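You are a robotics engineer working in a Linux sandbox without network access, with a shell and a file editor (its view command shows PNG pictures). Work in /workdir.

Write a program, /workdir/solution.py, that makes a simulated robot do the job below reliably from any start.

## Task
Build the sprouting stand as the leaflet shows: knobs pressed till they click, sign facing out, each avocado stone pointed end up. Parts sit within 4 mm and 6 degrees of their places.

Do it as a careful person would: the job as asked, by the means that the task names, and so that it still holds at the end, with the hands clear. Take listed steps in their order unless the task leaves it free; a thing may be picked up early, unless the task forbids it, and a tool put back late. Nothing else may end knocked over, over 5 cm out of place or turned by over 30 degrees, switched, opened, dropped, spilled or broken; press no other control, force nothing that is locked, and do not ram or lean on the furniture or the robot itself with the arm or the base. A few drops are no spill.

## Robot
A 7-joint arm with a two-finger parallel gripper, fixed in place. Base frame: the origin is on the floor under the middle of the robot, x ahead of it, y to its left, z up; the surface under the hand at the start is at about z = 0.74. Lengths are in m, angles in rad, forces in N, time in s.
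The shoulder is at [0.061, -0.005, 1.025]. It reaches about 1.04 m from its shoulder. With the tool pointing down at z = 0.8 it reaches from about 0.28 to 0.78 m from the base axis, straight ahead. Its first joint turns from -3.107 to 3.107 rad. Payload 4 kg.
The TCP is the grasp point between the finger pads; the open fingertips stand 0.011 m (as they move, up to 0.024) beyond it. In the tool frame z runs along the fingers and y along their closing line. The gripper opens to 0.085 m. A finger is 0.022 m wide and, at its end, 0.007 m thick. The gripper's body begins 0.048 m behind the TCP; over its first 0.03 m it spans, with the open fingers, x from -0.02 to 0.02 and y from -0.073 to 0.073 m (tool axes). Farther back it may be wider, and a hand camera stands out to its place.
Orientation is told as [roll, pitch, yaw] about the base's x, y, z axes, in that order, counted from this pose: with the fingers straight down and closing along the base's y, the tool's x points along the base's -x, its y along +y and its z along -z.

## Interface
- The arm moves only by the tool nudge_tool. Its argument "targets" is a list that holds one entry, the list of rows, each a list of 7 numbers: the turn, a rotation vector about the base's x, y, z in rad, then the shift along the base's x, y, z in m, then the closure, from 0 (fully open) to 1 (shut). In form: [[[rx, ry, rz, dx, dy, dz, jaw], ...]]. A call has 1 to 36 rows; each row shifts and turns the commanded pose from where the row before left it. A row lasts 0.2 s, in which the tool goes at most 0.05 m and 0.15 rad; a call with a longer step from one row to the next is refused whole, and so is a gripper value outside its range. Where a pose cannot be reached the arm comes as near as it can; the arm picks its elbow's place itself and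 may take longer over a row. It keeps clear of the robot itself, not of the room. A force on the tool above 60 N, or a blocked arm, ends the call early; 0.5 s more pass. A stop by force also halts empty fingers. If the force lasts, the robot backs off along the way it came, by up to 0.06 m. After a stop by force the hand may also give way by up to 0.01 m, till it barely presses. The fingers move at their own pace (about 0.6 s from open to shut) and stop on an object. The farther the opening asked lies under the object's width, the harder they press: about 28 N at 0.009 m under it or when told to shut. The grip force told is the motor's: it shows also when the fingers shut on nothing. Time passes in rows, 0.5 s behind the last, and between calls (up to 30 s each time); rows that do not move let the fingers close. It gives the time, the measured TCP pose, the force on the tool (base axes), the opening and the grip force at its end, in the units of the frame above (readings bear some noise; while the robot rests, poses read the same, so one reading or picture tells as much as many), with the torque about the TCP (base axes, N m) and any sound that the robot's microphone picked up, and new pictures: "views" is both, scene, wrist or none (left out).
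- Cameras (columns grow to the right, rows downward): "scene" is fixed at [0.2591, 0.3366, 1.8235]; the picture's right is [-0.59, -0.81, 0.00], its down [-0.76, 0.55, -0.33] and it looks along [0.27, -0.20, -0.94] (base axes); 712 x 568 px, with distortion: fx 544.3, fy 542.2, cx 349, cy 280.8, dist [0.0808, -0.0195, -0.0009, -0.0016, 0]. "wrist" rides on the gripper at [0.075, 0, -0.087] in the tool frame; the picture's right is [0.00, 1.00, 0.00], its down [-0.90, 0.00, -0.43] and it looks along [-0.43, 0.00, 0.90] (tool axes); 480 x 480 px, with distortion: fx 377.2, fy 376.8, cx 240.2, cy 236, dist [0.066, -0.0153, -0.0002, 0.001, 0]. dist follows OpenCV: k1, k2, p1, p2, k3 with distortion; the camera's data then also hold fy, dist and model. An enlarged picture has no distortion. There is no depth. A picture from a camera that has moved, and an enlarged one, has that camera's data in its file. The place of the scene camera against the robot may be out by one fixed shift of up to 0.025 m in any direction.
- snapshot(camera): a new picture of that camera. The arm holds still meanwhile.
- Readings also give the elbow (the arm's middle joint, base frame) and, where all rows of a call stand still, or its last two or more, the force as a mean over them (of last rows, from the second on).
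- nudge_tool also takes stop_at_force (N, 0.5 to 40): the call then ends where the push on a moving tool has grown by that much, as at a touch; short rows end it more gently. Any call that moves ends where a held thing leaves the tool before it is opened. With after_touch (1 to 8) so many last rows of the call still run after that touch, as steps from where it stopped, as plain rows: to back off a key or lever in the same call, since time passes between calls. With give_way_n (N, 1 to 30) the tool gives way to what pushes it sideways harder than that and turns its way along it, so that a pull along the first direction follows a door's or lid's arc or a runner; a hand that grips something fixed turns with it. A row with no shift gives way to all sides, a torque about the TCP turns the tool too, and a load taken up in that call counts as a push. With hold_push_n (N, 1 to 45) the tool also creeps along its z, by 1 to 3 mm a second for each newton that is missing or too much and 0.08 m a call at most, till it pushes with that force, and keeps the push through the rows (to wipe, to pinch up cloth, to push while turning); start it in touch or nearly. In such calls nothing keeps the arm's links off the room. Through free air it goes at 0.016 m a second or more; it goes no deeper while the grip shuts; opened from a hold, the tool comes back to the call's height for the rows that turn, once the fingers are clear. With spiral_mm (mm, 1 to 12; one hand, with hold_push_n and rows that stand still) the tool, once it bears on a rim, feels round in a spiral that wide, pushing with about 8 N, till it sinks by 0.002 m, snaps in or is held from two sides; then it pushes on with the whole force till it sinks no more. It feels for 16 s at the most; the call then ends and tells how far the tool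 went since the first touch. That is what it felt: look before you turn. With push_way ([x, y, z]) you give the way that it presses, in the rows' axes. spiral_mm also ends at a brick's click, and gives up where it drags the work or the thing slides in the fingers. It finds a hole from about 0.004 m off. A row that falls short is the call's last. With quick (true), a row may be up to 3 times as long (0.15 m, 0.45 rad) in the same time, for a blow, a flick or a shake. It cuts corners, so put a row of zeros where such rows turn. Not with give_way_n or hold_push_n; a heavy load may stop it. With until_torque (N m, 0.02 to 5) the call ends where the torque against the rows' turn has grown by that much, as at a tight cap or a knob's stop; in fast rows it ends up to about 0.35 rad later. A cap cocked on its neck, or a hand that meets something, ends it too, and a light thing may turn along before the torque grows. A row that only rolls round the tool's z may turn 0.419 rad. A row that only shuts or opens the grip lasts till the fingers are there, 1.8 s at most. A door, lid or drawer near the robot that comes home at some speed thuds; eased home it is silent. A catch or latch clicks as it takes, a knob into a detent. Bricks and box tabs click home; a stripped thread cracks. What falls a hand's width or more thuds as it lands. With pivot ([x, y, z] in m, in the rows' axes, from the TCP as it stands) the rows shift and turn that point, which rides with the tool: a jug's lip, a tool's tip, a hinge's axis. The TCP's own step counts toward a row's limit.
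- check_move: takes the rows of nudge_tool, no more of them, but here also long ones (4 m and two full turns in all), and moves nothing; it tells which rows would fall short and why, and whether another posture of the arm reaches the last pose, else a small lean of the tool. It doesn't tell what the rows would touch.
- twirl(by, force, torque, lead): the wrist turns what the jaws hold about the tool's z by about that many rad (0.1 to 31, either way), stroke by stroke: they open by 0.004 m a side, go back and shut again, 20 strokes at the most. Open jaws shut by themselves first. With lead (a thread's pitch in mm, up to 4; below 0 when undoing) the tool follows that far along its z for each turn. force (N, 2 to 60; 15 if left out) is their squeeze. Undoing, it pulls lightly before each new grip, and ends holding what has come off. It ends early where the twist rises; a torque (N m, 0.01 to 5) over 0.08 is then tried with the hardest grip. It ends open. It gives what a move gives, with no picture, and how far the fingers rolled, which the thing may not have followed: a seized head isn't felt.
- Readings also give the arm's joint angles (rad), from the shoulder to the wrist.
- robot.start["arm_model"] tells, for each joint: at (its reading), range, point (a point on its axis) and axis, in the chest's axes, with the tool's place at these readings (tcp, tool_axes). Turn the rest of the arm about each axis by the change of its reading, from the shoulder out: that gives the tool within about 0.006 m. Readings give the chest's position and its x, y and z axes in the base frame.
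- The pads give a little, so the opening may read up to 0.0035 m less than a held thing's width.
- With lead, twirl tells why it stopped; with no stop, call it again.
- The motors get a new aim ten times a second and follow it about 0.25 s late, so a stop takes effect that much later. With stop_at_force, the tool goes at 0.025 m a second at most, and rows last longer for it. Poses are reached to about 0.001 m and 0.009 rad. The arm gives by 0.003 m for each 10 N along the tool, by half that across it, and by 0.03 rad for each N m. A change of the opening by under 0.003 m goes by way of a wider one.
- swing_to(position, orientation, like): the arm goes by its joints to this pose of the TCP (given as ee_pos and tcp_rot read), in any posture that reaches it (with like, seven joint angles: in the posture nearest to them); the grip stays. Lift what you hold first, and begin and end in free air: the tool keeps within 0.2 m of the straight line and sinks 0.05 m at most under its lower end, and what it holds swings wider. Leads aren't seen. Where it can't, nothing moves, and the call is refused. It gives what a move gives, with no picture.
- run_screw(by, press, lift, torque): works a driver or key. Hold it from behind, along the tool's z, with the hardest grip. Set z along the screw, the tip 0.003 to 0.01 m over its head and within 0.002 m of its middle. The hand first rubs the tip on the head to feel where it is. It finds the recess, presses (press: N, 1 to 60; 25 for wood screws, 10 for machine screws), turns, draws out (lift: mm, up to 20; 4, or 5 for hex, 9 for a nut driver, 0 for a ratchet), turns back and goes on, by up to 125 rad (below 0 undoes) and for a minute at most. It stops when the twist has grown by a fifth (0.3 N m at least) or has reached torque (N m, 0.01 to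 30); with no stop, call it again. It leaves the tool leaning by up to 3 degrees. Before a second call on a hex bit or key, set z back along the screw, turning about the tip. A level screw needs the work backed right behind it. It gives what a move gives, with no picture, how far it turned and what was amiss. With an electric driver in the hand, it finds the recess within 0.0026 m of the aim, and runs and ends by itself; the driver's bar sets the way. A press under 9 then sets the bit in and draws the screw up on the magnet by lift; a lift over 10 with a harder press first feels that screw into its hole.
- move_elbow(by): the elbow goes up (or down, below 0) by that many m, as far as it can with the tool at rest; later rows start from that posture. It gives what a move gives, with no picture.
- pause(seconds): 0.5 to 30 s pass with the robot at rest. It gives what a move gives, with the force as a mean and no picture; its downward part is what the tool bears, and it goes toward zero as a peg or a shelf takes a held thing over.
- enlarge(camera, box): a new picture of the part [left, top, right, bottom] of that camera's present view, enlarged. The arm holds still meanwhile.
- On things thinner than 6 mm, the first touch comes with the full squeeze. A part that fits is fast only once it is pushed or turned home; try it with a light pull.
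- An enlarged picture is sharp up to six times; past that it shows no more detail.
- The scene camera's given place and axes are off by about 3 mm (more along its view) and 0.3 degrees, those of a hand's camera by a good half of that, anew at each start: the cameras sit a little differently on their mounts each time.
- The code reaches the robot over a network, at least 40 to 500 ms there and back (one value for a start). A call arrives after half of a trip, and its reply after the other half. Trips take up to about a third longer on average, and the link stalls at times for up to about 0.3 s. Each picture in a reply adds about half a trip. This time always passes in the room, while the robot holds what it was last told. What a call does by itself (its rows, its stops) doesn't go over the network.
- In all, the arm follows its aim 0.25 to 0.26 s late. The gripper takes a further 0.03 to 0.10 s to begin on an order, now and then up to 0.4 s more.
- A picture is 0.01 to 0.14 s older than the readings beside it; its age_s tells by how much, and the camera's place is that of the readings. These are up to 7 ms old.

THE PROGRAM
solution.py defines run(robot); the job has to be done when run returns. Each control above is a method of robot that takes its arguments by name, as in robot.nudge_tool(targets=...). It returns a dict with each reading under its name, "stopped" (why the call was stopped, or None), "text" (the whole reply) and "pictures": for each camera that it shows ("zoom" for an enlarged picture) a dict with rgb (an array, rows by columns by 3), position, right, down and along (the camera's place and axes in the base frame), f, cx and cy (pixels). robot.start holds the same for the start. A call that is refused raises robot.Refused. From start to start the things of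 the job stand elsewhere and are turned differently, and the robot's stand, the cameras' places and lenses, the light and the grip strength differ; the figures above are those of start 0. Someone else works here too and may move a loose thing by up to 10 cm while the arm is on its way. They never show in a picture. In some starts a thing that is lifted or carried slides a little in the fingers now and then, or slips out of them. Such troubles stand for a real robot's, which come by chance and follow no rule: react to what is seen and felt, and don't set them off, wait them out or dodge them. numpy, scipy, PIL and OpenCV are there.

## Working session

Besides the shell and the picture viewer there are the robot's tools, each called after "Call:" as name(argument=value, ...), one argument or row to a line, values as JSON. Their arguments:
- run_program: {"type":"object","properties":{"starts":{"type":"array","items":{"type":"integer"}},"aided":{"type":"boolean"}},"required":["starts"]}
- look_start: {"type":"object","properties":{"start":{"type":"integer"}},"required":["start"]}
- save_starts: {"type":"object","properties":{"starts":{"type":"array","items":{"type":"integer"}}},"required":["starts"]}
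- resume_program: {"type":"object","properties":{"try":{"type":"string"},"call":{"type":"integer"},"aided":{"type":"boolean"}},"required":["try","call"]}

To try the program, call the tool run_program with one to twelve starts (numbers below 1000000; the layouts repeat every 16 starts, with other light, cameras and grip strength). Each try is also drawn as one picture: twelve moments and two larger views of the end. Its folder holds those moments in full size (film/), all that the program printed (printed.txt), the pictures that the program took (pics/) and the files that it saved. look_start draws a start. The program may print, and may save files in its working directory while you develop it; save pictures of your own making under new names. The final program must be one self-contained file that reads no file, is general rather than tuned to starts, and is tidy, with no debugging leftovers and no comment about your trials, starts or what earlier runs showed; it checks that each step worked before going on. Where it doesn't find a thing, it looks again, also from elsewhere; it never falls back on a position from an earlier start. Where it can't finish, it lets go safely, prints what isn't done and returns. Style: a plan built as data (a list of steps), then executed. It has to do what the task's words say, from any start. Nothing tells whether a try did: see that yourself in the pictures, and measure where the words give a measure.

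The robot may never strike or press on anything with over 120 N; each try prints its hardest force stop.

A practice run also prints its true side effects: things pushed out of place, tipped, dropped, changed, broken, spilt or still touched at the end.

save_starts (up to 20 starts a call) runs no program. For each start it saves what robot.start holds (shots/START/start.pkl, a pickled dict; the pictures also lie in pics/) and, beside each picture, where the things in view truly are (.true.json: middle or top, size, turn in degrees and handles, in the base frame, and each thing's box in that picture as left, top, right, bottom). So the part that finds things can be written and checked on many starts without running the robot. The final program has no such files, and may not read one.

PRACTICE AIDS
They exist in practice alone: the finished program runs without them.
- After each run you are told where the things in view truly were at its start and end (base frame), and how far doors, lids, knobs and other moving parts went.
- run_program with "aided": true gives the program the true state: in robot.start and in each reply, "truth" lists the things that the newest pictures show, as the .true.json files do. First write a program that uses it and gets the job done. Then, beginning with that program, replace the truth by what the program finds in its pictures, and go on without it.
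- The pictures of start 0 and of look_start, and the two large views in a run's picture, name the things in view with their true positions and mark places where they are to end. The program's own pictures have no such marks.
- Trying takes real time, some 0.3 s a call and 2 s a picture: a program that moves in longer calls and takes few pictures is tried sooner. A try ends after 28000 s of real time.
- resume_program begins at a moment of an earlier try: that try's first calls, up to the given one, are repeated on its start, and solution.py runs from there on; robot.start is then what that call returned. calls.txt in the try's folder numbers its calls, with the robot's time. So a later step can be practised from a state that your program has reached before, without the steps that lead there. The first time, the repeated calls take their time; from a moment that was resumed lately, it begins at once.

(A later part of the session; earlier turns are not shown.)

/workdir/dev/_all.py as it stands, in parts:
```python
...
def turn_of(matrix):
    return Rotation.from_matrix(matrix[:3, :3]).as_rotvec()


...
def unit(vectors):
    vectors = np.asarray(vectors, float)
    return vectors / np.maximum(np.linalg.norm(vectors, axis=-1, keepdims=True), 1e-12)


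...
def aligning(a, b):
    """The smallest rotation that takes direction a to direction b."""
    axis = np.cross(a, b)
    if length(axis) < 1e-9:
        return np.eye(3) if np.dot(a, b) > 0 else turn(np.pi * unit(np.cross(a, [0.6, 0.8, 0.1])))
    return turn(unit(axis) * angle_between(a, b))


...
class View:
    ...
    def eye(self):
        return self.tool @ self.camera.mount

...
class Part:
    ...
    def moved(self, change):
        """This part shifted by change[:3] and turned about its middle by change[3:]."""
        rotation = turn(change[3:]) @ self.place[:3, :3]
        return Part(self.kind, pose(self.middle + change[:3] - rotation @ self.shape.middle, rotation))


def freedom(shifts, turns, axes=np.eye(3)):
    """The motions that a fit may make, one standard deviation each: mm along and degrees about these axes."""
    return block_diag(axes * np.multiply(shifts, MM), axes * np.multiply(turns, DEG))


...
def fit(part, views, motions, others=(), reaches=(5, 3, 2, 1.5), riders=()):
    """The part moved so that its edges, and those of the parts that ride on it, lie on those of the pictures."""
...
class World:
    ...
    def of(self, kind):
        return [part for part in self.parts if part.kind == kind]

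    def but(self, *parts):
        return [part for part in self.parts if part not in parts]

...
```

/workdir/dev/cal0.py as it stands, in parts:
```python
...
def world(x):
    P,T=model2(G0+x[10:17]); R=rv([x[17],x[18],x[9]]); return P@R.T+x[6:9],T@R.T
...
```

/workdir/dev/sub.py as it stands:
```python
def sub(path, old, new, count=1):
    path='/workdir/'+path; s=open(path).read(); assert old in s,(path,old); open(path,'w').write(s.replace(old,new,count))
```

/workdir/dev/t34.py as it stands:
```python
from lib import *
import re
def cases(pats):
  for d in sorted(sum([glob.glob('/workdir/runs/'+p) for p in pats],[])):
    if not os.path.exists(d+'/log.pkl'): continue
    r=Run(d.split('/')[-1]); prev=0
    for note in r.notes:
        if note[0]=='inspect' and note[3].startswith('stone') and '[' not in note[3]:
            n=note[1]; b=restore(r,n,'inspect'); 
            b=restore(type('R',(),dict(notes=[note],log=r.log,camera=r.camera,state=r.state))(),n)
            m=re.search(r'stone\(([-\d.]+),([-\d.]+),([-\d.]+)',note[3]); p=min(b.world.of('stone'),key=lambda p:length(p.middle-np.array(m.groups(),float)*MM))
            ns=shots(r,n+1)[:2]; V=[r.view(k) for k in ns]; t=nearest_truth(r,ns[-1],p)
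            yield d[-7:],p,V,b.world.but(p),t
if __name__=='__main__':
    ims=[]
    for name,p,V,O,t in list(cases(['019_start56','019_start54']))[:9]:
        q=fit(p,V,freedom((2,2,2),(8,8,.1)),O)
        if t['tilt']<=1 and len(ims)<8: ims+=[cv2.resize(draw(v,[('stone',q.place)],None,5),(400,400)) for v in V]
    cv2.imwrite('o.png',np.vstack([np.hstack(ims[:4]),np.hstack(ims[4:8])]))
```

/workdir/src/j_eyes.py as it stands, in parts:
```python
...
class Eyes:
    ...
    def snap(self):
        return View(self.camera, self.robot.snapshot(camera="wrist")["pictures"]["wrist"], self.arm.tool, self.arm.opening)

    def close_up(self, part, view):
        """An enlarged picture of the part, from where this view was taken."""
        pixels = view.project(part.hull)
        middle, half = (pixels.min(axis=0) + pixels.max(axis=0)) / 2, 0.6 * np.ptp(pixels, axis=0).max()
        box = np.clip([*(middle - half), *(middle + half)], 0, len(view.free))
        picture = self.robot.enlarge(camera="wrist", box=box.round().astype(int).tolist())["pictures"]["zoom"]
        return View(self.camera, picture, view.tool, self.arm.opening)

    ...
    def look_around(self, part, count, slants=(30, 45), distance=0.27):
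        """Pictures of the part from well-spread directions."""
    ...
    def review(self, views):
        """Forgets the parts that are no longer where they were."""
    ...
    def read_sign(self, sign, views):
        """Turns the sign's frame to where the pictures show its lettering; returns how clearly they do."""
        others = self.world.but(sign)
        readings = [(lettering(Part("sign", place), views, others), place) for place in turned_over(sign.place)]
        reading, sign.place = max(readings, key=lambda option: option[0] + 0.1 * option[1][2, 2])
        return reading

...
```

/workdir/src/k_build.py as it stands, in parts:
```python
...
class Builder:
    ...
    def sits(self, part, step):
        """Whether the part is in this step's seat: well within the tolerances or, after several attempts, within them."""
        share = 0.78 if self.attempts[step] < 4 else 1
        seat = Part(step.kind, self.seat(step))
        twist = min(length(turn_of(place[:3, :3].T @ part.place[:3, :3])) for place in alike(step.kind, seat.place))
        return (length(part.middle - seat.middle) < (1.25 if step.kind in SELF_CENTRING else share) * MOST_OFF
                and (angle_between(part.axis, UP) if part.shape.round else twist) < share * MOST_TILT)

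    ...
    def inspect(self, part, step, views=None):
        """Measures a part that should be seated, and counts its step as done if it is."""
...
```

```bash
cd /workdir && cat src/j_eyes.py
```

```text
# ---------------------------------------------------------------- looking

KIT = {"base": 1, "deck": 1, "rack": 1, "sign": 1, "board": 2, "collar": 3, "stone": 3, "knob": 2, "beaker": 3}
SURE = {"base": 0.38, "deck": 0.38, "rack": 0.4, "sign": 0.3, "board": 0.37, "collar": 0.3, "stone": 0.33,
        "knob": 0.38, "beaker": 0.27}
ROUNDS = [  # rings of (the TCP's distance from the shoulder's axis, twist of the hand, bearings)
    [(0.347, 0, (-30, -5, 20, 45, 70)), (0.657, 0, (66, 50, 34, 18, 2, -14))],
    [(0.61, 50, (-22, -4, 14, 32, 50)), (0.47, -50, (78, 56, 34, 12, -10))],
]
SURVEY_LEVEL = 1.076
RACK_SLOTS = [("sign", -50.1, -90), ("board", 1.7, 0), ("board", 51.7, 0)]


def turned_over(place):
    """The four ways in which the sign can fill this place."""
    middle = SHAPES["sign"].middle
    flips = [np.diag(signs) for signs in ((1.0, 1, 1), (-1.0, -1, 1), (1.0, -1, -1), (-1.0, 1, -1))]
    return [place @ pose(middle - flip @ middle, flip) for flip in flips]


def lettering(sign, views, others):
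    """How much chalk the pictures show where this sign has its word: 1 plenty, -1 none, 0 not in sight."""
    band = apply(sign.place, np.mgrid[-30:31:1.0, -2.1:-2, 40:48:1.0].reshape(3, -1).T * MM)
    board = apply(sign.place, np.mgrid[-36:37:4.0, -2.1:-2, 20:56:4.0].reshape(3, -1).T * MM)
    total = weight = 0.0
    for view in views:
        facing = unit(sign.middle - view.eye[:3, 3]) @ sign.place[:3, 1]
        seen = [points[unhidden(points, view, others)] for points in (band, board)]
        if facing > 0.25 and min(len(seen[0]) / len(band), len(seen[1]) / len(board)) > 0.3:
            chalk, ground = (view.logs[..., 2][view.cells(view.project(points))] for points in seen)
            total += facing * np.clip((chalk.mean() - np.percentile(ground, 20) - 0.25) / 0.15, -1, 1)
            weight += facing
    return total / (weight + 0.1)


class Eyes:
    """Keeps the world up to date with what the wrist camera shows."""

    def __init__(self, robot, arm, world, pilot):
        self.robot, self.arm, self.world, self.pilot = robot, arm, world, pilot
        self.camera = Camera()
        self.first_views, self.first_places, self.open_ground = [], None, None
        self.mirages = []
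        self.at_a_loss = True

    def snap(self):
        return View(self.camera, self.robot.snapshot(camera="wrist")["pictures"]["wrist"], self.arm.tool, self.arm.opening)

    def close_up(self, part, view):
        """An enlarged picture of the part, from where this view was taken."""
        pixels = view.project(part.hull)
        middle, half = (pixels.min(axis=0) + pixels.max(axis=0)) / 2, 0.6 * np.ptp(pixels, axis=0).max()
        box = np.clip([*(middle - half), *(middle + half)], 0, len(view.free))
        picture = self.robot.enlarge(camera="wrist", box=box.round().astype(int).tolist())["pictures"]["zoom"]
        return View(self.camera, picture, view.tool, self.arm.opening)

    def look_over_table(self, rings):
        arm, views = self.arm, []
        poses = [pose([arm.shoulder[0], 0, SURVEY_LEVEL] + about_z(bearing * DEG) @ [radius, 0, 0],
                      tool_axes((180 + bearing + twist) * DEG, 34 * DEG))
                 for radius, twist, bearings in rings for bearing in bearings]
        arm.jaw = 0.0
        if self.world.gaps is not None:
            self.pilot.travel(poses[0])
        arm.swing(poses[0])
        for tool in poses:
            arm.glide(*arm.route(arm.aim, tool))
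            views.append(self.snap())
        return views

    def look_around(self, part, count, slants=(30, 45), distance=0.27):
        """Pictures of the part from well-spread directions."""
        def likeness(a, b):
            return 2.5 * (a[2] @ b[2]) ** 2 + a[2] @ b[2] + 3 * np.exp(-(angle_between(a[1][:3, 2], b[1][:3, 2]) / 0.5) ** 2)

        options, body, skyline = [], self.pilot.body(), self.pilot.skyline()
        for yaw, slant, side in product(range(0, 360, 15), slants, (-1, 1)):
            axes = tool_axes(yaw * DEG, (17 + side * slant) * DEG)
            sight = axes @ self.camera.mount[:3, :3] @ unit([0, -0.15, 1])
            for away in distance + np.array([0, 0.07, 0.14]):
                tool = pose(part.middle - away * sight - axes @ self.camera.mount[:3, 3], axes)
                if np.isfinite(self.arm.strain(tool)) and self.world.headroom(tool, body, skyline) > 0:
                    seen = in_sight(apply(part.place, part.shape.inside), tool @ self.camera.mount, self.world.but(part))
                    facing = sight @ part.place[:3, 1] if part.kind == "sign" else 0
                    cost = self.arm.strain(tool) + 8 * away - 3 * seen.mean() - 2 * facing
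                    options.append((cost, tool, unit(sight[:2])))
                    break
        views, taken = [], []
        for _ in range(count if options else 0):
            taken.append(min(options, key=lambda option: option[0] + sum(likeness(option, old) for old in taken)
                             + 0.02 * len(self.arm.sweep(self.arm.aim, option[1]))))
            self.pilot.travel(taken[-1][1])
            views.append(self.snap())
        return views

    def get_bearings(self):
        """Finds the base, calibrates the camera on it, and finds the other parts as they are laid out."""
        world = self.world
        for count in (1, 1, 2, 2):
            views = [view for rings in ROUNDS[:count] for view in self.look_over_table(rings)]
            self.camera.balance(views)
            world.area = table_area(views, world.table)
            world.parts = [base for _, base in search("base", views, world, [], 0, world.around())[:1]]
            world.map_clutter(views)
            close = self.look_around(world.base, 5, (10, 30), 0.2) if world.parts else []
            if close and self.calibrate_on_base(views, close):
                self.first_views = views
                self.find_all(views + close, world.around(), True, [])
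                self.first_places = world.heights(world.parts) > 0
                self.open_ground = cv2.erode(world.clutter, disc(0.01)) < 0.03
                return
        raise Trouble("did not find the base")

    def calibrate_on_base(self, views, close):
        """Returns whether the base, the one way round or the other, fits the survey and each close picture."""
        trials = []
        for place in alike("base", self.world.base.place):
            self.camera.mount = NOMINAL_MOUNT
            base = calibrate(self.camera, Part("base", place), views + close)
            shares = [support(base, group, unseen=0.3) for group in (views, *([view] for view in close))]
            trials.append((np.mean(shares), min(shares), base, self.camera.mount))
        _, least, base, mount = max(trials, key=lambda trial: trial[0])
        good = least > 0.55 * SURE["base"]
        self.camera.mount = mount if good else NOMINAL_MOUNT
        if good:
            self.world.parts, self.world.table = [base], base.place[2, 3]
        return good

    def survey(self, hints):
        """Checks the known parts, and finds the others where the table has changed or else anywhere."""
        world, views = self.world, self.look_over_table(ROUNDS[0])
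        self.review(views)
        likely = world.changed(views, self.first_views) & self.open_ground | self.first_places
        self.find_all(views, world.around() if self.at_a_loss else likely, False, hints)

    def find_all(self, views, where, as_laid_out, hints):
        """Finds the missing parts, if need be from more sides, and maps the clutter. Hints are parts that may be there."""
        self.mirages = []
        for rings in (None, *ROUNDS[1:]):
            views = views + (self.look_over_table(rings) if rings else [])
            self.world.map_clutter(views)
            for kind in KIT:
                self.find(kind, views, where, as_laid_out, hints)
            self.at_a_loss = any(self.missing(kind) for kind in KIT if kind != "rack")
            if not self.at_a_loss:
                break
        self.world.map_clutter(views)

    def review(self, views):
        """Forgets the parts that are no longer where they were."""
        world = self.world
        self.relocate(world.base, views)
        for part in world.but(world.base):
            others = world.but(part)
            if part.step:
                there = part.kind not in ("collar", "stone") or colour_match(part, views, others) > 0.25
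            else:
                part.place = fit(part, views, ON_TABLE, others).place
                there = support(part, views, others, unseen=1) > 0.75 * SURE[part.kind]
            if not there:
                world.parts.remove(part)

    def in_rack(self):
        """The parts that the rack's slots may hold."""
        return [Part(kind, rack.place @ pose(np.array([x, 0, 5]) * MM, about_z(yaw * DEG)))
                for rack in self.world.of("rack") for kind, x, yaw in RACK_SLOTS]

    def missing(self, kind):
        return KIT[kind] - len(self.world.of(kind))

    def find(self, kind, views, where, as_laid_out, hints):
        """Adds the missing parts of this kind; doubtful ones only after a closer look."""
        world, found = self.world, []
        for hint in (*hints, *self.in_rack()) if self.missing(kind) else ():
            if hint.kind == kind:
                hint = fit(hint, views, ON_TABLE if as_laid_out else LOOSE, world.parts)
                found.append((support(hint, views, world.parts) + 0.03, hint))
        for tier in range(1 if kind == "rack" else 3):
            if not self.missing(kind):
                return
            found += search(kind, views, world, world.parts, tier, where)
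            plain, looks = as_laid_out and tier == 0, KIT[kind] + 2
            for share, part in sorted(found, key=lambda result: -result[0]):
                if not (self.missing(kind) and looks) or share < (0.5 if plain or tier == 2 else 1.1) * SURE[kind]:
                    break
                if any(overlap(part, other) for other in world.parts + [m for s, m in self.mirages if share < s + 0.08]):
                    continue
                if kind == "rack" or plain and kind not in ("sign", "deck") and share > SURE[kind]:
                    world.parts.append(part)
                elif not self.examine(part, plain):
                    self.mirages.append((share, part))
                    looks -= 1

    def examine(self, guess, plain):
        """Looks closely at a guess and adds the part that is there; returns whether there is one."""
        world, kind = self.world, guess.kind
        views = self.look_around(guess, 2 if plain else 3)
        fitted = fit(guess, views, ON_TABLE if plain and kind != "deck" else LOOSE, world.parts)
        found = [(max(belief(fitted, views, world.parts), support(fitted, views, world.parts) - 0.04), fitted)]
        for tier in range(0 if plain and found[0][0] > SURE[kind] else 3):
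            found += [(share - 0.02 * tier, part) for share, part in
                      search(kind, views, world, world.parts, tier, world.around(guess.middle, 0.035))]
        share, part = max(found, key=lambda result: result[0])
        if part.shape.round and not plain:
            end_for_end = part.moved(np.r_[0, 0, 0, np.pi * part.place[:3, 0]])
            part = max(part, fit(end_for_end, views, LOOSE, world.parts), key=lambda way: support(way, views, world.parts))
        if share > SURE[kind]:
            world.parts.append(part)
            if kind == "sign":
                self.read_sign(part, views)
        return share > SURE[kind]

    def read_sign(self, sign, views):
        """Turns the sign's frame to where the pictures show its lettering; returns how clearly they do."""
        others = self.world.but(sign)
        readings = [(lettering(Part("sign", place), views, others), place) for place in turned_over(sign.place)]
        reading, sign.place = max(readings, key=lambda option: option[0] + 0.1 * option[1][2, 2])
        return reading

    def relocate(self, part, views, others=()):
        """Fits a loose part, or the base with all that is seated on it; returns whether the pictures bear it out."""
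        world, kind = self.world, part.kind
        riders = world.seated if kind == "base" else []
        others = [*world.but(part, *riders), *others]
        motions = freedom((5, 5, 2), (2, 2, 4)) if kind == "deck" else UPRIGHT if kind == "stone" else ON_TABLE

        def weigh(guess, reaches=(8, 5, 3, 2, 1.5)):
            fitted = fit(guess, views, motions, others, reaches, carried(riders, part, guess))
            hue = 1 if kind == "base" else min(1, 0.6 + colour_match(fitted, views, others))
            return hue * support(fitted, views, others, riders=carried(riders, part, fitted)), fitted

        share, best = weigh(part)
        upright = part.axis[2] > 0.9
        if share < SURE[kind]:
            shifts = np.array([(0, 0, 0), (2, 0, 0), (-2, 0, 0), (0, 2, 0), (0, -2, 0)])
            if part.shape.round and not upright:
                rolled = np.outer(range(-36, 37, 6), unit(np.cross(part.axis, UP)))
                shifts = (shifts + rolled[:, None]).reshape(-1, 3)
            rivals = [weigh(Part(kind, shifted(part.place, shift * MM)), (4, 3, 2, 1.5)) for shift in shifts]
            share, best = max((share, best), *rivals, key=lambda result: result[0])
        if share < SURE[kind] and upright and (kind != "base" or len(views) > 1):
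            for _, guess in search(kind, views, world, others, 0, world.around(part.middle, 0.13))[:2]:
                ways = [guess.place @ pose(rotation=about_z(yaw)) for yaw in (0, np.pi)]
                rival = weigh(Part(kind, max(ways, key=lambda place: place[:3, 0] @ part.place[:3, 0])))
                if rival[0] > max(share + 0.1, 0.8 * SURE[kind]):
                    share, best = rival
        if share > 0.7 * SURE[kind]:
            for rider, moved in zip(riders, carried(riders, part, best)):
                rider.place = moved.place
            part.place = best.place
        return share > 0.7 * SURE[kind]

    def confirm(self, part):
        """Measures the part from where the hand is, or else from higher up; returns the picture."""
        for rise in (0, 0.08, 0.1):
            if rise:
                self.arm.go(self.arm.within_reach(raised(self.arm.aim, rise)), rest=2)
            view = self.snap()
            if self.relocate(part, [view], self.measure_load(view)):
                return view
        raise Trouble(f"the {part.kind} is not where it was")

    def measure_load(self, view):
        """Finds how the load lies between the pads; returns it, if there is one, as a part in the room."""
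        load = self.pilot.load
        if load is None:
            return []
        before, closing, up = Part(load.kind, view.tool @ load.place), view.tool[:3, 1], way_out(view.tool)
        axes = np.c_[np.cross(closing, up), closing, up]
        roll, twist = {"board": (0, 1.0), "sign": (0, 0.7), "deck": (1.5, 0.2)}.get(load.kind, (0, 0))
        firm = freedom((0.5, 0.3, 0.7), (roll, 0.2, twist), axes)
        fits = [fit(before, [view], firm, (), (4, 3, 2))]
        for way, slides in ((axes[:, 0], (0,)), (-up, (-4, 0, 4, 8)), (view.tool[:3, 2], (4, 8))):
            fits += [fit(Part(load.kind, shifted(before.place, way * slide * MM)), [view],
                         np.c_[firm, np.r_[way * 3 * MM, 0, 0, 0]], (), (8, 5, 3, 2)) for slide in slides]
        for pitch in (-4, 0, 4) if load.kind == "deck" else ():
            fits.append(fit(Part(load.kind, view.tool @ pose(rotation=about_y(pitch * DEG)) @ load.place), [view],
                            freedom((1, 0.3, 3), (roll, 2, twist), axes), (), (10, 6, 4, 2.5)))
        held = max(fits, key=lambda part: support(part, [view]) + 0.08 * (part is fits[0]))
        load.place = inverse(view.tool) @ held.place
        return [held]
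```

```bash
cd /workdir && cat src/k_build.py; cat dev/t36.py dev/t37.py
```

```text
# ---------------------------------------------------------------- the job

@dataclass(frozen=True)
class Step:
    """A part of this kind goes to the seat (mm in the base's frame), entry mm deep into or onto another."""
    name: str
    kind: str
    seat: tuple
    entry: float
    onto: str


ENDS, HOLES = {"left": -120, "right": 120}, {"middle": 0, "left": -72, "right": 72}
PLAN = [
    *(Step(f"{side} end board", "board", (x, 8, 12), 18, "base") for side, x in ENDS.items()),
    Step("sign", "sign", (0, -41.4, 12), 18, "base"),
    Step("deck", "deck", (0, 8, 82), 20, "board"),
    *(Step(f"{side} knob", "knob", (x, 8, 90), 12, "board") for side, x in ENDS.items()),
    *(Step(f"{side} beaker", "beaker", (x, 8, 30), 60, "deck") for side, x in HOLES.items()),
    *(Step(f"{side} collar", "collar", (x, 8, 114), 8, "beaker") for side, x in HOLES.items()),
    *(Step(f"{side} stone", "stone", (x, 8, 118), 14, "collar") for side, x in HOLES.items()),
]
MOST_OFF, MOST_TILT = 4 * MM, 6 * DEG
SELF_CENTRING = ("knob", "collar", "stone")
PUSHES = {"board": (6, 12), "sign": (6, 12), "deck": (6,), "knob": (6, 12, 20), "beaker": (6,), "collar": (6,), "stone": (3,)}
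MOST_ATTEMPTS = 9
FEELERS = [(0, 0), (0, 0), (1.5, 0), (-1.5, 0), (0, 1.5), (0, -1.5)]


class Builder:
    def __init__(self, robot):
        self.robot = robot
        self.arm, self.world = Arm(robot), World()
        self.pilot, self.planner = Pilot(self.arm, self.world), Planner(self.arm, self.world)
        self.eyes = Eyes(robot, self.arm, self.world, self.pilot)
        self.attempts = dict.fromkeys([*PLAN, None], 0)
        self.move = None

    def seat(self, step):
        return self.world.base.place @ pose(np.array(step.seat) * MM)

    def sits(self, part, step):
        """Whether the part is in this step's seat: well within the tolerances or, after several attempts, within them."""
        share = 0.78 if self.attempts[step] < 4 else 1
        seat = Part(step.kind, self.seat(step))
        twist = min(length(turn_of(place[:3, :3].T @ part.place[:3, :3])) for place in alike(step.kind, seat.place))
        return (length(part.middle - seat.middle) < (1.25 if step.kind in SELF_CENTRING else share) * MOST_OFF
                and (angle_between(part.axis, UP) if part.shape.round else twist) < share * MOST_TILT)

    def open_steps(self):
        return [step for step in PLAN if not any(part.step is step for part in self.world.parts)]

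    def execute(self):
        """Works on the first open step till none is left and a last look agrees."""
        self.eyes.get_bearings()
        in_doubt = False
        while True:
            step = next(iter(self.open_steps()), None)
            self.attempts[step] += 2 if self.eyes.at_a_loss else 1
            if self.attempts[step] > MOST_ATTEMPTS:
                raise Trouble("too many attempts")
            try:
                if in_doubt:
                    self.take_stock()
                    step, in_doubt = next(iter(self.open_steps()), None), False
                if step:
                    self.work_on(step)
                elif self.look_over_stand():
                    return
            except (Trouble, self.robot.Refused) as trouble:
                print(f"{step.name if step else 'last look'}: {trouble}")
                in_doubt = True

    def take_stock(self):
        """Frees the hand and finds all parts anew; a lost one may be in a seat, or part of the way in."""
        self.free_hand()
        self.eyes.survey([Part(step.kind, raised(self.seat(step), share * step.entry * MM))
                          for step in PLAN for share in (0, 0.5, 1)])

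    def work_on(self, step):
        seat = Part(step.kind, self.seat(step))
        loose = [part for part in self.world.of(step.kind) if not part.step]
        loose = [part for part in loose if overlap(part, seat)] or loose
        if self.eyes.missing(step.kind):
            raise Trouble(f"a {step.kind} is nowhere to be seen")
        part, clicks = loose[0], self.arm.clicks
        if not self.sits(part, step):
            self.move, direct = self.planner.to_seat(loose, seat.place)
            part = self.move.part
            if part is None:
                self.world.parts = self.world.but(*loose)
                raise Trouble("found no way to take hold of it")
            if not self.pick_up(self.move):
                return
            clicks = self.arm.clicks
            if not direct:
                return self.set_down(self.move.goal)
            self.insert(step, inverse(self.world.base.place) @ self.move.goal)
        if step.kind == "knob" and self.arm.clicks == clicks:
            self.press(part)
        self.inspect(part, step)

    def hover(self, tool, part):
        """The pose over this grasp of the part from which the camera has it in view and the fingers are clear of it."""
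        tips = apply(tool, [0, 0, fingertip(self.arm.opening)])[2] - PAD_HALF_WIDTH * abs(tool[2, 0])
        return self.arm.within_reach(shifted(tool, way_out(tool) * max(part.top + 0.025 - tips, 0.05)))

    def pick_up(self, move):
        """Grasps the part and lifts it; False if it turns out to have moved, so that the move needs planning anew."""
        arm, part = self.arm, move.part
        planned, spin = Part(part.kind, part.place), inverse(part.place) @ move.start
        arm.jaw = 1 - move.grip.opening(SPARE_BEFORE) / FULL_OPENING
        self.pilot.travel(self.hover(move.start @ move.hold, part))
        self.eyes.confirm(part)
        if np.abs(part.hull - planned.hull).max() > 8 * MM:
            return False
        move.start = part.place @ spin
        grasp = move.start @ move.hold
        over = self.hover(grasp, part)
        near = shifted(over, -0.018 * way_out(grasp))
        arm.go(near, step=0.02, rest=1)
        arm.trim(near, 0.7 * MM)
        self.world.parts.remove(part)
        if not self.close_on(grasp, move.grip):
            self.planner.failed_grasps.append(grasp)
            arm.set_opening(move.grip.opening(SPARE_BEFORE))
            arm.go(over, step=0.02)
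            raise Trouble(f"the fingers did not get hold of the {part.kind}")
        arm.holding = max(arm.opening - 7 * MM, arm.opening / 2)
        self.pilot.load = Part(part.kind, shifted(inverse(move.hold), apply(inverse(arm.tool), grasp[:3, 3]) * [1, 0, 1]))
        arm.go(raised(grasp, 0.025), step=0.012)
        return True

    def close_on(self, grasp, grip):
        """Feels its way down to the grasp and squeezes; returns whether the fingers hold something of the grip's width."""
        arm = self.arm
        if not arm.move(grasp, step=0.005, stop_at_force=5):
            arm.trim(grasp, 0.8 * MM)
        elif length(arm.tool[:3, 3] - grasp[:3, 3]) > 3 * MM:
            return False
        else:
            arm.go(shifted(arm.tool, 0.7 * MM * way_out(grasp)))
        arm.set_opening(grip.opening(SQUEEZE))
        return max(grip.width - 5, 1.5) < arm.opening / MM < grip.width + 3

    def aim_at(self, step, goal, view):
        """The goal, shifted to suit how the parts that are to hold this one sit in their own play."""
        shifts, held = [], Part(step.kind, view.tool @ self.pilot.load.place)
        for part in self.world.of(step.onto):
            if part.step and length((part.middle - goal[:3, 3])[:2]) < max(part.shape.size[0], held.shape.size[0]) / 2:
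                part.place = fit(part, [view], freedom((1, 1, 0), (0, 0, 0.3)), [*self.world.but(part), held],
                                 (3, 2, 1.5)).place
                shifts.append((part.place - self.seat(part.step))[:3, 3] * [1, 1, 0])
        return shifted(goal, np.mean(shifts, axis=0)) if shifts else goal

    def insert(self, step, goal_on_base):
        """Takes the load to its seat, lowers it till it bears there, and lets go."""
        arm, load, entry = self.arm, self.pilot.load, step.entry * MM
        self.pilot.travel(raised(self.world.base.place @ goal_on_base @ inverse(load.place), entry + 0.02))
        for feeler in FEELERS:
            view = self.eyes.confirm(self.world.base)
            put = self.aim_at(step, self.world.base.place @ goal_on_base, view) @ inverse(load.place)
            put = shifted(put, about_z(heading(put)) @ [*feeler, 0] * MM)
            over, ready, clicks = raised(put, entry + 0.02), raised(put, entry + 0.004), arm.clicks
            if length((over - arm.aim)[:3, 3]) > 0.02:
                self.pilot.travel(over)
                continue
            arm.go(ready, step=0.005, rest=1, stop_at_force=6)
            arm.trim(ready)
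            for push in PUSHES[step.kind]:
                arm.move(raised(put, -0.006), step=0.0005 * min(push, 6), stop_at_force=push)
                short = arm.tool[2, 3] - put[2, 3]
                if arm.clicks > clicks if step.kind == "knob" else short < 2.5 * MM:
                    break
                if short > entry - 1.5 * MM and push > 6:
                    break
            if short < (3 * MM if step.kind == "deck" else 0.55 * entry):
                return self.let_go(raised(arm.tool @ load.place, -short))
            arm.go(over, step=0.015, rest=2)
        raise Trouble("it does not go in")

    def set_down(self, goal):
        """Puts the load on the table, or back where it came from."""
        arm, load = self.arm, self.pilot.load
        self.pilot.travel(raised(goal @ inverse(load.place), 0.035))
        self.eyes.measure_load(self.eyes.snap())
        put = goal @ inverse(load.place)
        arm.go(raised(put, 0.025), step=0.012, rest=1)
        arm.trim(raised(put, 0.025))
        arm.move(raised(put, -0.006), step=0.0025, stop_at_force=3)
        self.let_go(raised(arm.tool @ load.place, put[2, 3] - arm.tool[2, 3]))

    def let_go(self, place):
        arm, move = self.arm, self.move
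        move.part.place = place
        self.world.parts.append(move.part)
        arm.holding = self.pilot.load = None
        arm.set_opening(move.grip.opening(SPARE_AFTER))
        arm.go(self.hover(arm.tool, move.part), step=0.02, rest=2)

    def press(self, knob):
        """Presses on the knob with the shut fingers till it clicks or goes no further."""
        arm, clicks = self.arm, self.arm.clicks
        tips = apply(knob.place, [0, 0, knob.shape.size[2]])
        tools = [pose(tips - fingertip(0) * axes[:, 2], axes) for axes in
                 (tool_axes(yaw * DEG, lean * DEG) for yaw in range(0, 360, 15) for lean in (-20, -10, 0, 10, 20))]
        tool = min(tools, key=lambda tool: self.planner.awkwardness(tool) + self.planner.crowding(tool, 0, knob))
        self.pilot.travel(raised(tool, 0.03))
        arm.set_opening(0)
        for push in (12, 25):
            arm.move(raised(tool, -0.015), step=0.003, stop_at_force=push)
            if arm.clicks > clicks:
                break
        arm.go(raised(tool, 0.05), step=0.02)
        arm.set_opening(0.05, rest=2)

    def inspect(self, part, step, views=None):
        """Measures a part that should be seated, and counts its step as done if it is."""
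        others, closely = self.world.but(part), part.kind in ("stone", "sign")
        views = views or (self.eyes.look_around(part, 2, (45, 55), 0.24) if closely else [self.eyes.snap()])
        motions = freedom((2, 2, 2), (8, 8, 0.1)) if part.kind == "stone" else freedom((2, 2, 1), (0.5, 0.5, 1))
        part.place = fit(part, views, motions, others).place
        if support(part, views, others) < 0.5 * SURE[part.kind]:
            self.world.parts.remove(part)
            raise Trouble(f"the {part.kind} is not in its seat")
        if part.kind == "sign":
            self.eyes.read_sign(part, views)
        part.step = step if self.sits(part, step) else None

    def look_over_stand(self):
        """A last look at what lies on top; returns whether all is in its place."""
        views = self.eyes.look_around(self.world.of("deck")[0], 3, (45, 55), 0.3)
        self.eyes.review(views)
        for stone in self.world.of("stone"):
            self.inspect(stone, stone.step, views)
        return not self.open_steps()

    def free_hand(self):
        """Puts back what the hand still holds, and rises clear of everything."""
        arm = self.arm
        if arm.holding:
            self.set_down(self.move.start)
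        self.pilot.load = None
        arm.aim = arm.tool.copy()
        arm.move(arm.within_reach(raised(arm.tool, np.clip(self.world.table + 0.25 - arm.tool[2, 3], 0.005, 0.15))), step=0.025)
        arm.set_opening(FULL_OPENING)


def run(robot):
    builder = Builder(robot)
    try:
        builder.execute()
    except (Trouble, robot.Refused) as trouble:
        print(f"Giving up: {trouble}")
    try:
        builder.free_hand()
    except (Trouble, robot.Refused) as trouble:
        print(f"Could not clear the hand: {trouble}")
    undone = [step.name for step in builder.open_steps()]
    print("Not done: " + ", ".join(undone) if undone else "The stand is built.")
from t35 import *
def plane(p,v,O,reaches):
    s=unit(p.middle-v.eye[:3,3]); side=unit(np.cross(s,p.axis)); axes=np.c_[side,np.cross(s,side),s]
    q=fit(p,[v],freedom((2,2,2),(4,0,10),axes),O,reaches); return unit(np.cross(s,q.axis)),q
def axis(ns):
    a=np.linalg.svd(np.array(ns))[2][-1]; return (a*np.sign(a[2]))[:2]/DEG
if __name__=='__main__':
  for p,O,W,Z,t in sets:
    p=Part('stone',pose(p.middle-[0,0,.023]))
    pairs=[(i,j) for i,j in itertools.combinations(range(len(W)),2) if abs(unit(W[i].eye[:2,2])@unit(W[j].eye[:2,2]))<.6]
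    w=[plane(p,v,O,(5,3,2,1.5)) for v in W]; z=[plane(q,v,O,(8,6,4,3,2)) for (_,q),v in zip(w,Z)]
    print(t['tilt'])
    for name,n in (('wide',w),('zoom',z)):
        n=[x[0] for x in n]; print(' ',name,'all',axis(n),'pairs',*[axis([n[i],n[j]]) for i,j in pairs])
from t36 import *
from t34 import cases
E0=[];E1=[]
for name,p,V,O,t in cases(['014*','015*','017*','019*']):
    if len(V)<2 or not t: continue
    q=fit(p,V,freedom((2,2,2),(8,8,.1)),O); a=length(axis([plane(q,v,O,(4,3,2,1.5))[0] for v in V])); o=angle_between(q.axis,UP)/DEG
    E0.append(o-t['tilt']); E1.append(a-t['tilt']); print(f"{t['tilt']}:{o:.1f}/{a:.1f}",end='  ')
print(); print(np.mean(E0),np.std(E0),np.mean(E1),np.std(E1))
```

```bash
cd /workdir && cat dev/sub.py dev/trace.py dev/mk.sh dev/t35.py && cat dev/spy.py
```

```text
def sub(path, old, new, count=1):
    path='/workdir/'+path; s=open(path).read(); assert old in s,(path,old); open(path,'w').write(s.replace(old,new,count))

# ---- dev tracing
import time as _t, copy as _copy
NOTES=[]
np.set_printoptions(precision=1,suppress=True,linewidth=170)
def _short(x):
    if isinstance(x,Part): return f"{x.kind}({x.middle[0]*1e3:.1f},{x.middle[1]*1e3:.1f},{x.middle[2]*1e3:.1f} y{heading(x.place)/DEG:.1f} t{angle_between(x.axis,UP)/DEG:.1f})"
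    if isinstance(x,Step): return x.name
    if isinstance(x,Move): return f"Move({x.cost:.1f} {_short(x.part)} w{x.grip.width} lean{np.arctan2(x.hold[2,0],-x.hold[2,2])/DEG:.0f}{f'r{x.grip.roll}x{x.grip.x}' if x.grip.roll or x.grip.x else ''})" if x.part else 'None'
    if isinstance(x,View): return f"v{x.n}"
    if isinstance(x,(list,tuple)): return '['+' '.join(_short(y) for y in x[:3])+('..' if len(x)>3 else '')+']'
    if isinstance(x,np.ndarray): return str(x[:3,3]*1e3) if x.shape==(4,4) else '#'
    if isinstance(x,float): return f'{x:.2f}'
    return str(x)[:20]
def _wrap(owner,name,after=False,state=False):
    f=getattr(owner,name) if not isinstance(owner,dict) else owner[name]
    def g(*a,**k):
        args=a if isinstance(owner,dict) else a[1:]
        txt=' '.join(_short(x) for x in args); t0=_t.process_time()
        if state: NOTES.append((name,len(SPY.log)-1,_state(a[0]),txt))
        if not after: print(name,txt)
        r=f(*a,**k)
        if after: print(' ',name,txt,'->',_short(r),' '.join(_short(x) for x in args[:1] if isinstance(x,Part) and _short(x) not in txt),f'{_t.process_time()-t0:.1f}s')
        return r
    if isinstance(owner,dict): owner[name]=g
    else: setattr(owner,name,g)
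def _state(o):
    w=o.world; e=getattr(o,'eyes',o); ld=e.pilot.load
    return dict(parts=[(p.kind,p.place.copy(),PLAN.index(p.step) if p.step else None) for p in w.parts],mount=e.camera.mount.copy(),grey=e.camera.grey,table=w.table,area=w.area,load=ld and (ld.kind,ld.place.copy()))
_snap=Eyes.snap
def _snap2(s):
    v=_snap(s); v.n=len(SPY.log)-1; return v
Eyes.snap=_snap2
for _n in ('work_on','pick_up','insert','set_down','press','look_over_stand','free_hand'): _wrap(Builder,_n,state=True)
for _n in ('inspect','aim_at'): _wrap(Builder,_n,True,True)
for _n in ('survey','examine','review','find_all'): _wrap(Eyes,_n,state=True)
for _n in ('relocate','read_sign'): _wrap(Eyes,_n,True,True)
_ml=Eyes.measure_load
def _ml2(s,v):
    if s.pilot.load is None: return []
    NOTES.append(('measure_load',len(SPY.log)-1,_state(s),''))
    b=Part(s.pilot.load.kind,v.tool@s.pilot.load.place); _depth[0]+=1; r=_ml(s,v); _depth[0]-=1
    print('  load',_short(r[0]),'shift',v.tool[:3,:3].T@(r[0].middle-b.middle)*1e3,'turn',v.tool[:3,:3].T@turn_of(r[0].place@inverse(b.place))/DEG,'support %.2f'%_b(r[0],[v])); return r
Eyes.measure_load=_ml2
_b=support; _depth=[0]
def support(p,v,o=(),unseen=0.0,riders=()):
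    r=_b(p,v,o,unseen,riders)
    if not _depth[0]: print('   support',_short(p),_short(float(r)))
    return r
_s=search
def search(kind,views,table,others,tier,area):
    _depth[0]+=1; t0=_t.process_time()
    try: r=_s(kind,views,table,others,tier,area)
    finally: _depth[0]-=1
    print('   search',kind,tier,' '.join(f'{s:.2f}@{p.middle[0]*1e3:.0f},{p.middle[1]*1e3:.0f},{p.middle[2]*1e3:.0f}t{angle_between(p.axis,UP)/DEG:.0f}' for s,p in r[:5]),f'{_t.process_time()-t0:.1f}s'); return r
#!/bin/bash
cd /workdir
if [ "$1" = final ]; then cat src/*.py > solution.py; else cat src/*.py dev/trace.py "$@" dev/spy.py > solution.py; fi
python -m py_compile solution.py && wc -l solution.py
from lib import *
import _all,itertools
r=Run('020_start56'); F=sorted(glob.glob(r.d+'/pics/*.png'))[-len(r.files):]; r.files=dict(zip(r.files,F)); sets=[]
N=[x for x in r.notes if x[0]=='zoomset']
for i,note in enumerate(N):
    st=note[2]; r.camera.mount,r.camera.grey=st['mount'],st['grey']; P=[Part(k,p.copy()) for k,p,_ in st['parts']]; p=[q for q in P if q.kind=='stone'][i]; O=[q for q in P if q is not p]
    ns=shots(r,note[1]+1,N[i+1][1] if i<2 else 65); W=[r.view(n) for n in ns[::2]]; Z=[r.view(n) for n in ns[1::2]]; p=fit(p,W,freedom((3,3,3),(8,8,.1)),O); sets.append((p,O,W,Z,nearest_truth(r,ns[0],p)))
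def tv(p): return p.axis[:2]/DEG
if __name__=='__main__':
    ims=[]
    for p,O,W,Z,t in sets:
        print(t['tilt'],'all wide',tv(p))
        m=freedom((2,2,2),(8,8,.1)); z=fit(p,Z,m,O,(8,6,4,3)); print(' all zoom',tv(z))
        pairs=[(i,j) for i,j in itertools.combinations(range(len(W)),2) if abs(unit(W[i].eye[:2,2])@unit(W[j].eye[:2,2]))<.6]
        print(' wide pairs',*[tv(fit(p,[W[i],W[j]],m,O)) for i,j in pairs]); print(' zoom pairs',*[tv(fit(p,[Z[i],Z[j]],m,O,(8,6,4,3))) for i,j in pairs])
        ims+=[draw(v,[('stone',z.place)],(0,0,480,480),1,gain=1.3) for v in Z[:2]]
    cv2.imwrite('o.png',np.vstack([np.hstack(ims[:3]),np.hstack(ims[3:6])]))


# ================================================================ development harness
cv2.setNumThreads(1)
import pickle as _pickle, sys as _sys, io as _io, time as _time, traceback as _tb
class _Spy:
    def __init__(s, robot, hide):
        s.r = robot; s.hide = hide; s.Refused = robot.Refused; s.log = []; s.out = []
        s.start = s.keep('start', {}, robot.start)
    def keep(s, name, kw, r):
        e = {k: v for k, v in r.items() if k not in ('pictures', 'text')}
        e['call'] = name; e['kw'] = kw; e['cpu'] = _time.process_time()
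        e['pictures'] = {k: {a: b for a, b in v.items() if a != 'rgb'} for k, v in (r.get('pictures') or {}).items()}
        e['text'] = '\n'.join(l for l in r['text'].split('\n') if not l.startswith('truth'))
        s.log.append(e); s.truth = r.get('truth')
        return {k: v for k, v in r.items() if not (s.hide and k == 'truth')}
    def __getattr__(s, name):
        def f(**kw):
            if _time.process_time() > globals().get('BUDGET', 1500): raise RuntimeError('dev budget used up')
            try: r = getattr(s.r, name)(**kw)
            except s.Refused as e:
                s.log.append(dict(call=name, kw=kw, refused=str(e), pictures={})); raise
            return s.keep(name, kw, r)
        return f
_inner = run
def run(robot):
    global print, SPY
    spy = SPY = _Spy(robot, globals().get('HIDE', True))
    import builtins
    def print(*a, **k):
        b = _io.StringIO(); builtins.print(*a, file=b, **k); spy.out.append((len(spy.log) - 1, b.getvalue()))
    try: _inner(spy)
    except Exception: print(_tb.format_exc())
    finally:
        _pickle.dump(dict(log=spy.log, out=spy.out, notes=globals().get('NOTES')), open('log.pkl', 'wb'))
        open('out.txt', 'w').write(''.join(f'[{n}] {t}' for n, t in spy.out))
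        builtins.print(spy.out[-1][1][-200:] if spy.out else '')
```

```bash
cd /workdir/dev && cat > /tmp/ed.py <<'EOF'
from sub import sub
sub('src/j_eyes.py','''        """Pictures of the part from well-spread directions."""''','''        """Yields pictures of the part from well-spread directions."""''')
sub('src/j_eyes.py','''        views, taken = [], []
        for _ in range(count if options else 0):''','''        taken = []
        for _ in range(count if options else 0):''')
sub('src/j_eyes.py','''            views.append(self.snap())
        return views

    def get_bearings(self):''','''            yield self.snap()

    def measure_axis(self, stone):
        """Finds the stone's axis where the planes cross that enlarged pictures show it in; returns the plain pictures."""
        others, views, planes = self.world.but(stone), [], 0.02 * np.eye(3)
        for view in self.look_around(stone, 2, (55, 65), 0.22):
            sight = unit(stone.middle - view.eye[:3, 3])
            side = unit(np.cross(sight, stone.axis))
            motions = freedom((2, 2, 2), (4, 0, 10), np.c_[side, np.cross(sight, side), sight])
            fitted = fit(stone, [view], motions, others, (8, 5, 3, 2, 1.5))
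            fitted = fit(fitted, [self.close_up(fitted, view)], motions, others, (8, 6, 4, 3, 2))
            normal = unit(np.cross(sight, fitted.axis))
            planes += np.outer(normal, normal)
            views.append(view)
        stone.place = stone.moved(np.r_[0, 0, 0, turn_of(aligning(stone.axis, np.linalg.solve(planes, stone.axis)))]).place
        return views

    def get_bearings(self):''')
sub('src/j_eyes.py','close = self.look_around(world.base, 5, (10, 30), 0.2) if world.parts else []','close = list(self.look_around(world.base, 5, (10, 30), 0.2)) if world.parts else []')
sub('src/j_eyes.py','views = self.look_around(guess, 2 if plain else 3)','views = list(self.look_around(guess, 2 if plain else 3))')
sub('src/k_build.py','''    def inspect(self, part, step, views=None):
        """Measures a part that should be seated, and counts its step as done if it is."""
        others, closely = self.world.but(part), part.kind in ("stone", "sign")
        views = views or (self.eyes.look_around(part, 2, (45, 55), 0.24) if closely else [self.eyes.snap()])
        motions = freedom((2, 2, 2), (8, 8, 0.1)) if part.kind == "stone" else freedom((2, 2, 1), (0.5, 0.5, 1))
        part.place = fit(part, views, motions, others).place
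''','''    def inspect(self, part, step):
        """Measures a part that should be seated, and counts its step as done if it is."""
        eyes, others = self.eyes, self.world.but(part)
        views = (eyes.measure_axis(part) if part.kind == "stone" else
                 list(eyes.look_around(part, 2, (45, 55), 0.24)) if part.kind == "sign" else []) or [eyes.snap()]
        motions = freedom((2, 2, 2), (0, 0, 0)) if part.kind == "stone" else freedom((2, 2, 1), (0.5, 0.5, 1))
        part.place = fit(part, views, motions, others).place
''')
sub('src/k_build.py','''            self.eyes.read_sign(part, views)
        part.step''','''            eyes.read_sign(part, views)
        part.step''')
sub('src/k_build.py','''        views = self.eyes.look_around(self.world.of("deck")[0], 3, (45, 55), 0.3)
        self.eyes.review(views)
        for stone in self.world.of("stone"):
            self.inspect(stone, stone.step, views)
''','''        views = list(self.eyes.look_around(self.world.of("deck")[0], 3, (45, 55), 0.3))
        self.eyes.review(views)
        for stone in self.world.of("stone"):
            if not self.sits(fit(stone, views, freedom((2, 2, 2), (8, 8, 0)), self.world.but(stone)), stone.step):
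                self.inspect(stone, stone.step)
''')
sub('src/k_build.py','share = 0.78 if','share = 0.83 if')
EOF
python /tmp/ed.py 2>&1 || PYTHONPATH=. python /tmp/ed.py; cd .. && dev/mk.sh
```

```text
Traceback (most recent call last):
  File "/tmp/ed.py", line 1, in <module>
    from sub import sub
ModuleNotFoundError: No module named 'sub'
1926 solution.py
```

Call:
run_program(
  starts=[57,58,59,60],
  aided=true,
)

```text
start 57: the program ran to its end; ended at 2 s after 3 calls; force stops 0; side effects: none; picture: runs/021_start57/film.png
truly, at the start (base frame, m): slotted oak base middle [0.435, 0.129, 0.755], turned -8.0 degrees; end board middle [0.6, 0.487, 0.79], turned 5.0 degrees; end board middle [0.65, 0.492, 0.79], turned 5.0 degrees; chalk sign middle [0.549, 0.482, 0.774], turned -85.0 degrees; holed deck middle [0.706, 0.176, 0.757], turned -84.0 degrees; clear beaker middle [0.318, -0.081, 0.786], turned 179.0 degrees; sprouting collar middle [0.682, -0.079, 0.75], turned 12.0 degrees; avocado stone middle [0.331, 0.362, 0.763], turned 60.0 degrees; clear beaker middle [0.673, -0.166, 0.786], turned 57.0 degrees; sprouting collar middle [0.477, -0.029, 0.75], turned -115.0 degrees; avocado stone middle [0.541, 0.311, 0.767], turned -121.0 degrees; clear beaker middle [0.377, -0.009, 0.786], turned -168.0 degrees; sprouting collar middle [0.875, -0.115, 0.75], turned 115.0 degrees; avocado stone middle [0.725, 0.451, 0.763], turned -82.0 degrees; wooden knob middle [0.607, -0.073, 0.75], turned -37.0 degrees; wooden knob middle [0.375, -0.065, 0.75], turned 0.0 degrees
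truly, at the end (base frame, m): slotted oak base middle [0.435, 0.129, 0.755], turned -8.0 degrees; end board middle [0.6, 0.487, 0.79], turned 5.0 degrees; end board middle [0.65, 0.492, 0.79], turned 5.0 degrees; chalk sign middle [0.549, 0.482, 0.774], turned -85.0 degrees; holed deck middle [0.706, 0.176, 0.757], turned -84.0 degrees; clear beaker middle [0.318, -0.081, 0.786], turned 179.0 degrees; sprouting collar middle [0.682, -0.079, 0.75], turned 12.0 degrees; avocado stone middle [0.331, 0.362, 0.763], turned 60.0 degrees; clear beaker middle [0.673, -0.166, 0.786], turned 57.0 degrees; sprouting collar middle [0.477, -0.029, 0.75], turned -115.0 degrees; avocado stone middle [0.541, 0.311, 0.767], turned -121.0 degrees; clear beaker middle [0.377, -0.009, 0.786], turned -168.0 degrees; sprouting collar middle [0.875, -0.115, 0.75], turned 115.0 degrees; avocado stone middle [0.725, 0.451, 0.763], turned -82.0 degrees; wooden knob middle [0.607, -0.073, 0.75], turned -37.0 degrees; wooden knob middle [0.375, -0.065, 0.75], turned 0.0 degrees
Not done: left end board, right end board, sign, deck, left knob, right knob, middle beaker, left beaker, right beaker, middle collar, left collar, right collar, middle stone, left stone, right stone

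start 58: the program ran to its end; ended at 1307 s after 628 calls; force stops 0; side effects: none; picture: runs/021_start58/film.png
truly, at the start (base frame, m): slotted oak base middle [0.541, 0.239, 0.755], turned -90.0 degrees; end board middle [0.469, 0.579, 0.79], turned -3.0 degrees; end board middle [0.519, 0.576, 0.79], turned -3.0 degrees; chalk sign middle [0.417, 0.582, 0.774], turned -93.0 degrees; holed deck middle [0.674, 0.236, 0.758], turned 90.0 degrees; clear beaker middle [0.723, 0.037, 0.786], turned 55.0 degrees; sprouting collar middle [0.835, -0.052, 0.75], turned 112.0 degrees; avocado stone middle [0.388, 0.42, 0.763], turned 159.0 degrees; clear beaker middle [0.591, -0.096, 0.786], turned -32.0 degrees; sprouting collar middle [0.404, 0.171, 0.75], turned -71.0 degrees; avocado stone middle [0.57, 0.43, 0.767], turned -90.0 degrees; clear beaker middle [0.569, 0.0, 0.786], turned -31.0 degrees; sprouting collar middle [0.701, -0.075, 0.75], turned 72.0 degrees; avocado stone middle [0.723, 0.491, 0.763], turned 160.0 degrees; wooden knob middle [0.445, 0.311, 0.75], turned 87.0 degrees; wooden knob middle [0.398, -0.013, 0.75], turned -127.0 degrees
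truly, at the end (base frame, m): slotted oak base middle [0.541, 0.239, 0.755], turned -90.0 degrees; end board middle [0.548, 0.359, 0.797], turned 90.0 degrees; end board middle [0.55, 0.12, 0.797], turned 90.0 degrees; chalk sign middle [0.501, 0.238, 0.781], turned -90.0 degrees; holed deck middle [0.549, 0.239, 0.826], turned -90.0 degrees; clear beaker middle [0.549, 0.167, 0.816], turned 100.0 degrees; sprouting collar middle [0.548, 0.168, 0.864], turned -8.0 degrees; avocado stone middle [0.549, 0.24, 0.881], turned -35.0 degrees; clear beaker middle [0.549, 0.239, 0.816], turned 134.0 degrees; sprouting collar middle [0.548, 0.311, 0.864], turned -11.0 degrees; avocado stone middle [0.548, 0.311, 0.881], turned -15.0 degrees; clear beaker middle [0.549, 0.312, 0.816], turned 179.0 degrees; sprouting collar middle [0.55, 0.24, 0.864], turned -77.0 degrees; avocado stone middle [0.308, 0.514, 0.757], turned 98.0 degrees; wooden knob middle [0.548, 0.359, 0.841], turned -93.0 degrees; wooden knob middle [0.55, 0.12, 0.841], turned 159.0 degrees
Not done: right stone

start 59: the program ran to its end; ended at 1199 s after 484 calls; force stops 0; side effects: none; picture: runs/021_start59/film.png
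truly, at the start (base frame, m): slotted oak base middle [0.429, 0.197, 0.755], turned -16.0 degrees; end board middle [0.47, 0.581, 0.79], turned 23.0 degrees; end board middle [0.516, 0.601, 0.79], turned 23.0 degrees; chalk sign middle [0.422, 0.56, 0.774], turned -67.0 degrees; holed deck middle [0.68, 0.241, 0.758], turned -85.0 degrees; clear beaker middle [0.874, -0.087, 0.786], turned 74.0 degrees; sprouting collar middle [0.481, -0.042, 0.75], turned -98.0 degrees; avocado stone middle [0.341, 0.389, 0.763], turned 57.0 degrees; clear beaker middle [0.635, 0.036, 0.786], turned -81.0 degrees; sprouting collar middle [0.606, -0.101, 0.75], turned -58.0 degrees; avocado stone middle [0.6, 0.421, 0.767], turned -92.0 degrees; clear beaker middle [0.57, 0.04, 0.786], turned 87.0 degrees; sprouting collar middle [0.716, -0.04, 0.75], turned -57.0 degrees; avocado stone middle [0.698, 0.548, 0.763], turned -47.0 degrees; wooden knob middle [0.404, 0.009, 0.75], turned -174.0 degrees; wooden knob middle [0.452, 0.043, 0.75], turned 156.0 degrees
truly, at the end (base frame, m): slotted oak base middle [0.429, 0.197, 0.755], turned -16.0 degrees; end board middle [0.315, 0.236, 0.797], turned -16.0 degrees; end board middle [0.546, 0.172, 0.797], turned -16.0 degrees; chalk sign middle [0.417, 0.157, 0.781], turned -15.0 degrees; holed deck middle [0.431, 0.204, 0.826], turned 165.0 degrees; clear beaker middle [0.874, -0.087, 0.786], turned 74.0 degrees; sprouting collar middle [0.481, -0.042, 0.75], turned -98.0 degrees; avocado stone middle [0.341, 0.389, 0.763], turned 57.0 degrees; clear beaker middle [0.635, 0.036, 0.786], turned -81.0 degrees; avocado stone middle [0.6, 0.421, 0.767], turned -92.0 degrees; clear beaker middle [0.57, 0.04, 0.786], turned 87.0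 degrees; avocado stone middle [0.698, 0.548, 0.763], turned -47.0 degrees; wooden knob middle [0.315, 0.236, 0.841], turned 172.0 degrees; wooden knob middle [0.44, 0.12, 0.752], turned -114.0 degrees; deck rest middle [0.679, 0.24, 0.747], turned -85.0 degrees; thumb nut middle [0.46, -0.12, 0.748], turned -90.0 degrees
Not done: right knob, middle beaker, left beaker, right beaker, middle collar, left collar, right collar, middle stone, left stone, right stone

start 60: the program ran to its end; ended at 734 s after 402 calls; force stops 0; side effects: none; picture: runs/021_start60/film.png
truly, at the start (base frame, m): slotted oak base middle [0.417, 0.181, 0.755], turned 14.0 degrees; end board middle [0.467, 0.554, 0.79], turned -18.0 degrees; end board middle [0.515, 0.539, 0.79], turned -18.0 degrees; chalk sign middle [0.418, 0.57, 0.774], turned -108.0 degrees; holed deck middle [0.689, 0.303, 0.757], turned -104.0 degrees; clear beaker middle [0.54, -0.061, 0.786], turned 66.0 degrees; sprouting collar middle [0.717, -0.124, 0.75], turned -64.0 degrees; avocado stone middle [0.452, 0.423, 0.767], turned -88.0 degrees; clear beaker middle [0.524, 0.328, 0.786], turned 137.0 degrees; sprouting collar middle [0.671, -0.034, 0.75], turned -100.0 degrees; avocado stone middle [0.518, 0.425, 0.767], turned -88.0 degrees; clear beaker middle [0.522, 0.034, 0.786], turned 61.0 degrees; sprouting collar middle [0.867, -0.069, 0.75], turned 126.0 degrees; avocado stone middle [0.627, 0.576, 0.763], turned 70.0 degrees; wooden knob middle [0.399, -0.027, 0.75], turned -35.0 degrees; wooden knob middle [0.441, 0.04, 0.75], turned -95.0 degrees
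truly, at the end (base frame, m): slotted oak base middle [0.417, 0.181, 0.755], turned 14.0 degrees; end board middle [0.298, 0.161, 0.797], turned -166.0 degrees; end board middle [0.531, 0.218, 0.797], turned -166.0 degrees; chalk sign middle [0.426, 0.141, 0.781], turned 14.0 degrees; holed deck middle [0.414, 0.189, 0.826], turned -166.0 degrees; clear beaker middle [0.415, 0.19, 0.816], turned 170.0 degrees; sprouting collar middle [0.415, 0.189, 0.864], turned 0.0 degrees; avocado stone middle [0.345, 0.171, 0.881], turned -149.0 degrees; clear beaker middle [0.485, 0.206, 0.816], turned -164.0 degrees; sprouting collar middle [0.345, 0.171, 0.864], turned -12.0 degrees; avocado stone middle [0.415, 0.189, 0.881], turned -164.0 degrees; clear beaker middle [0.345, 0.172, 0.816], turned 150.0 degrees; sprouting collar middle [0.485, 0.205, 0.864], turned 76.0 degrees; avocado stone middle [0.485, 0.205, 0.881], turned 9.0 degrees; wooden knob middle [0.531, 0.218, 0.841], turned 114.0 degrees; wooden knob middle [0.298, 0.161, 0.841], turned -111.0 degrees
The stand is built.
```

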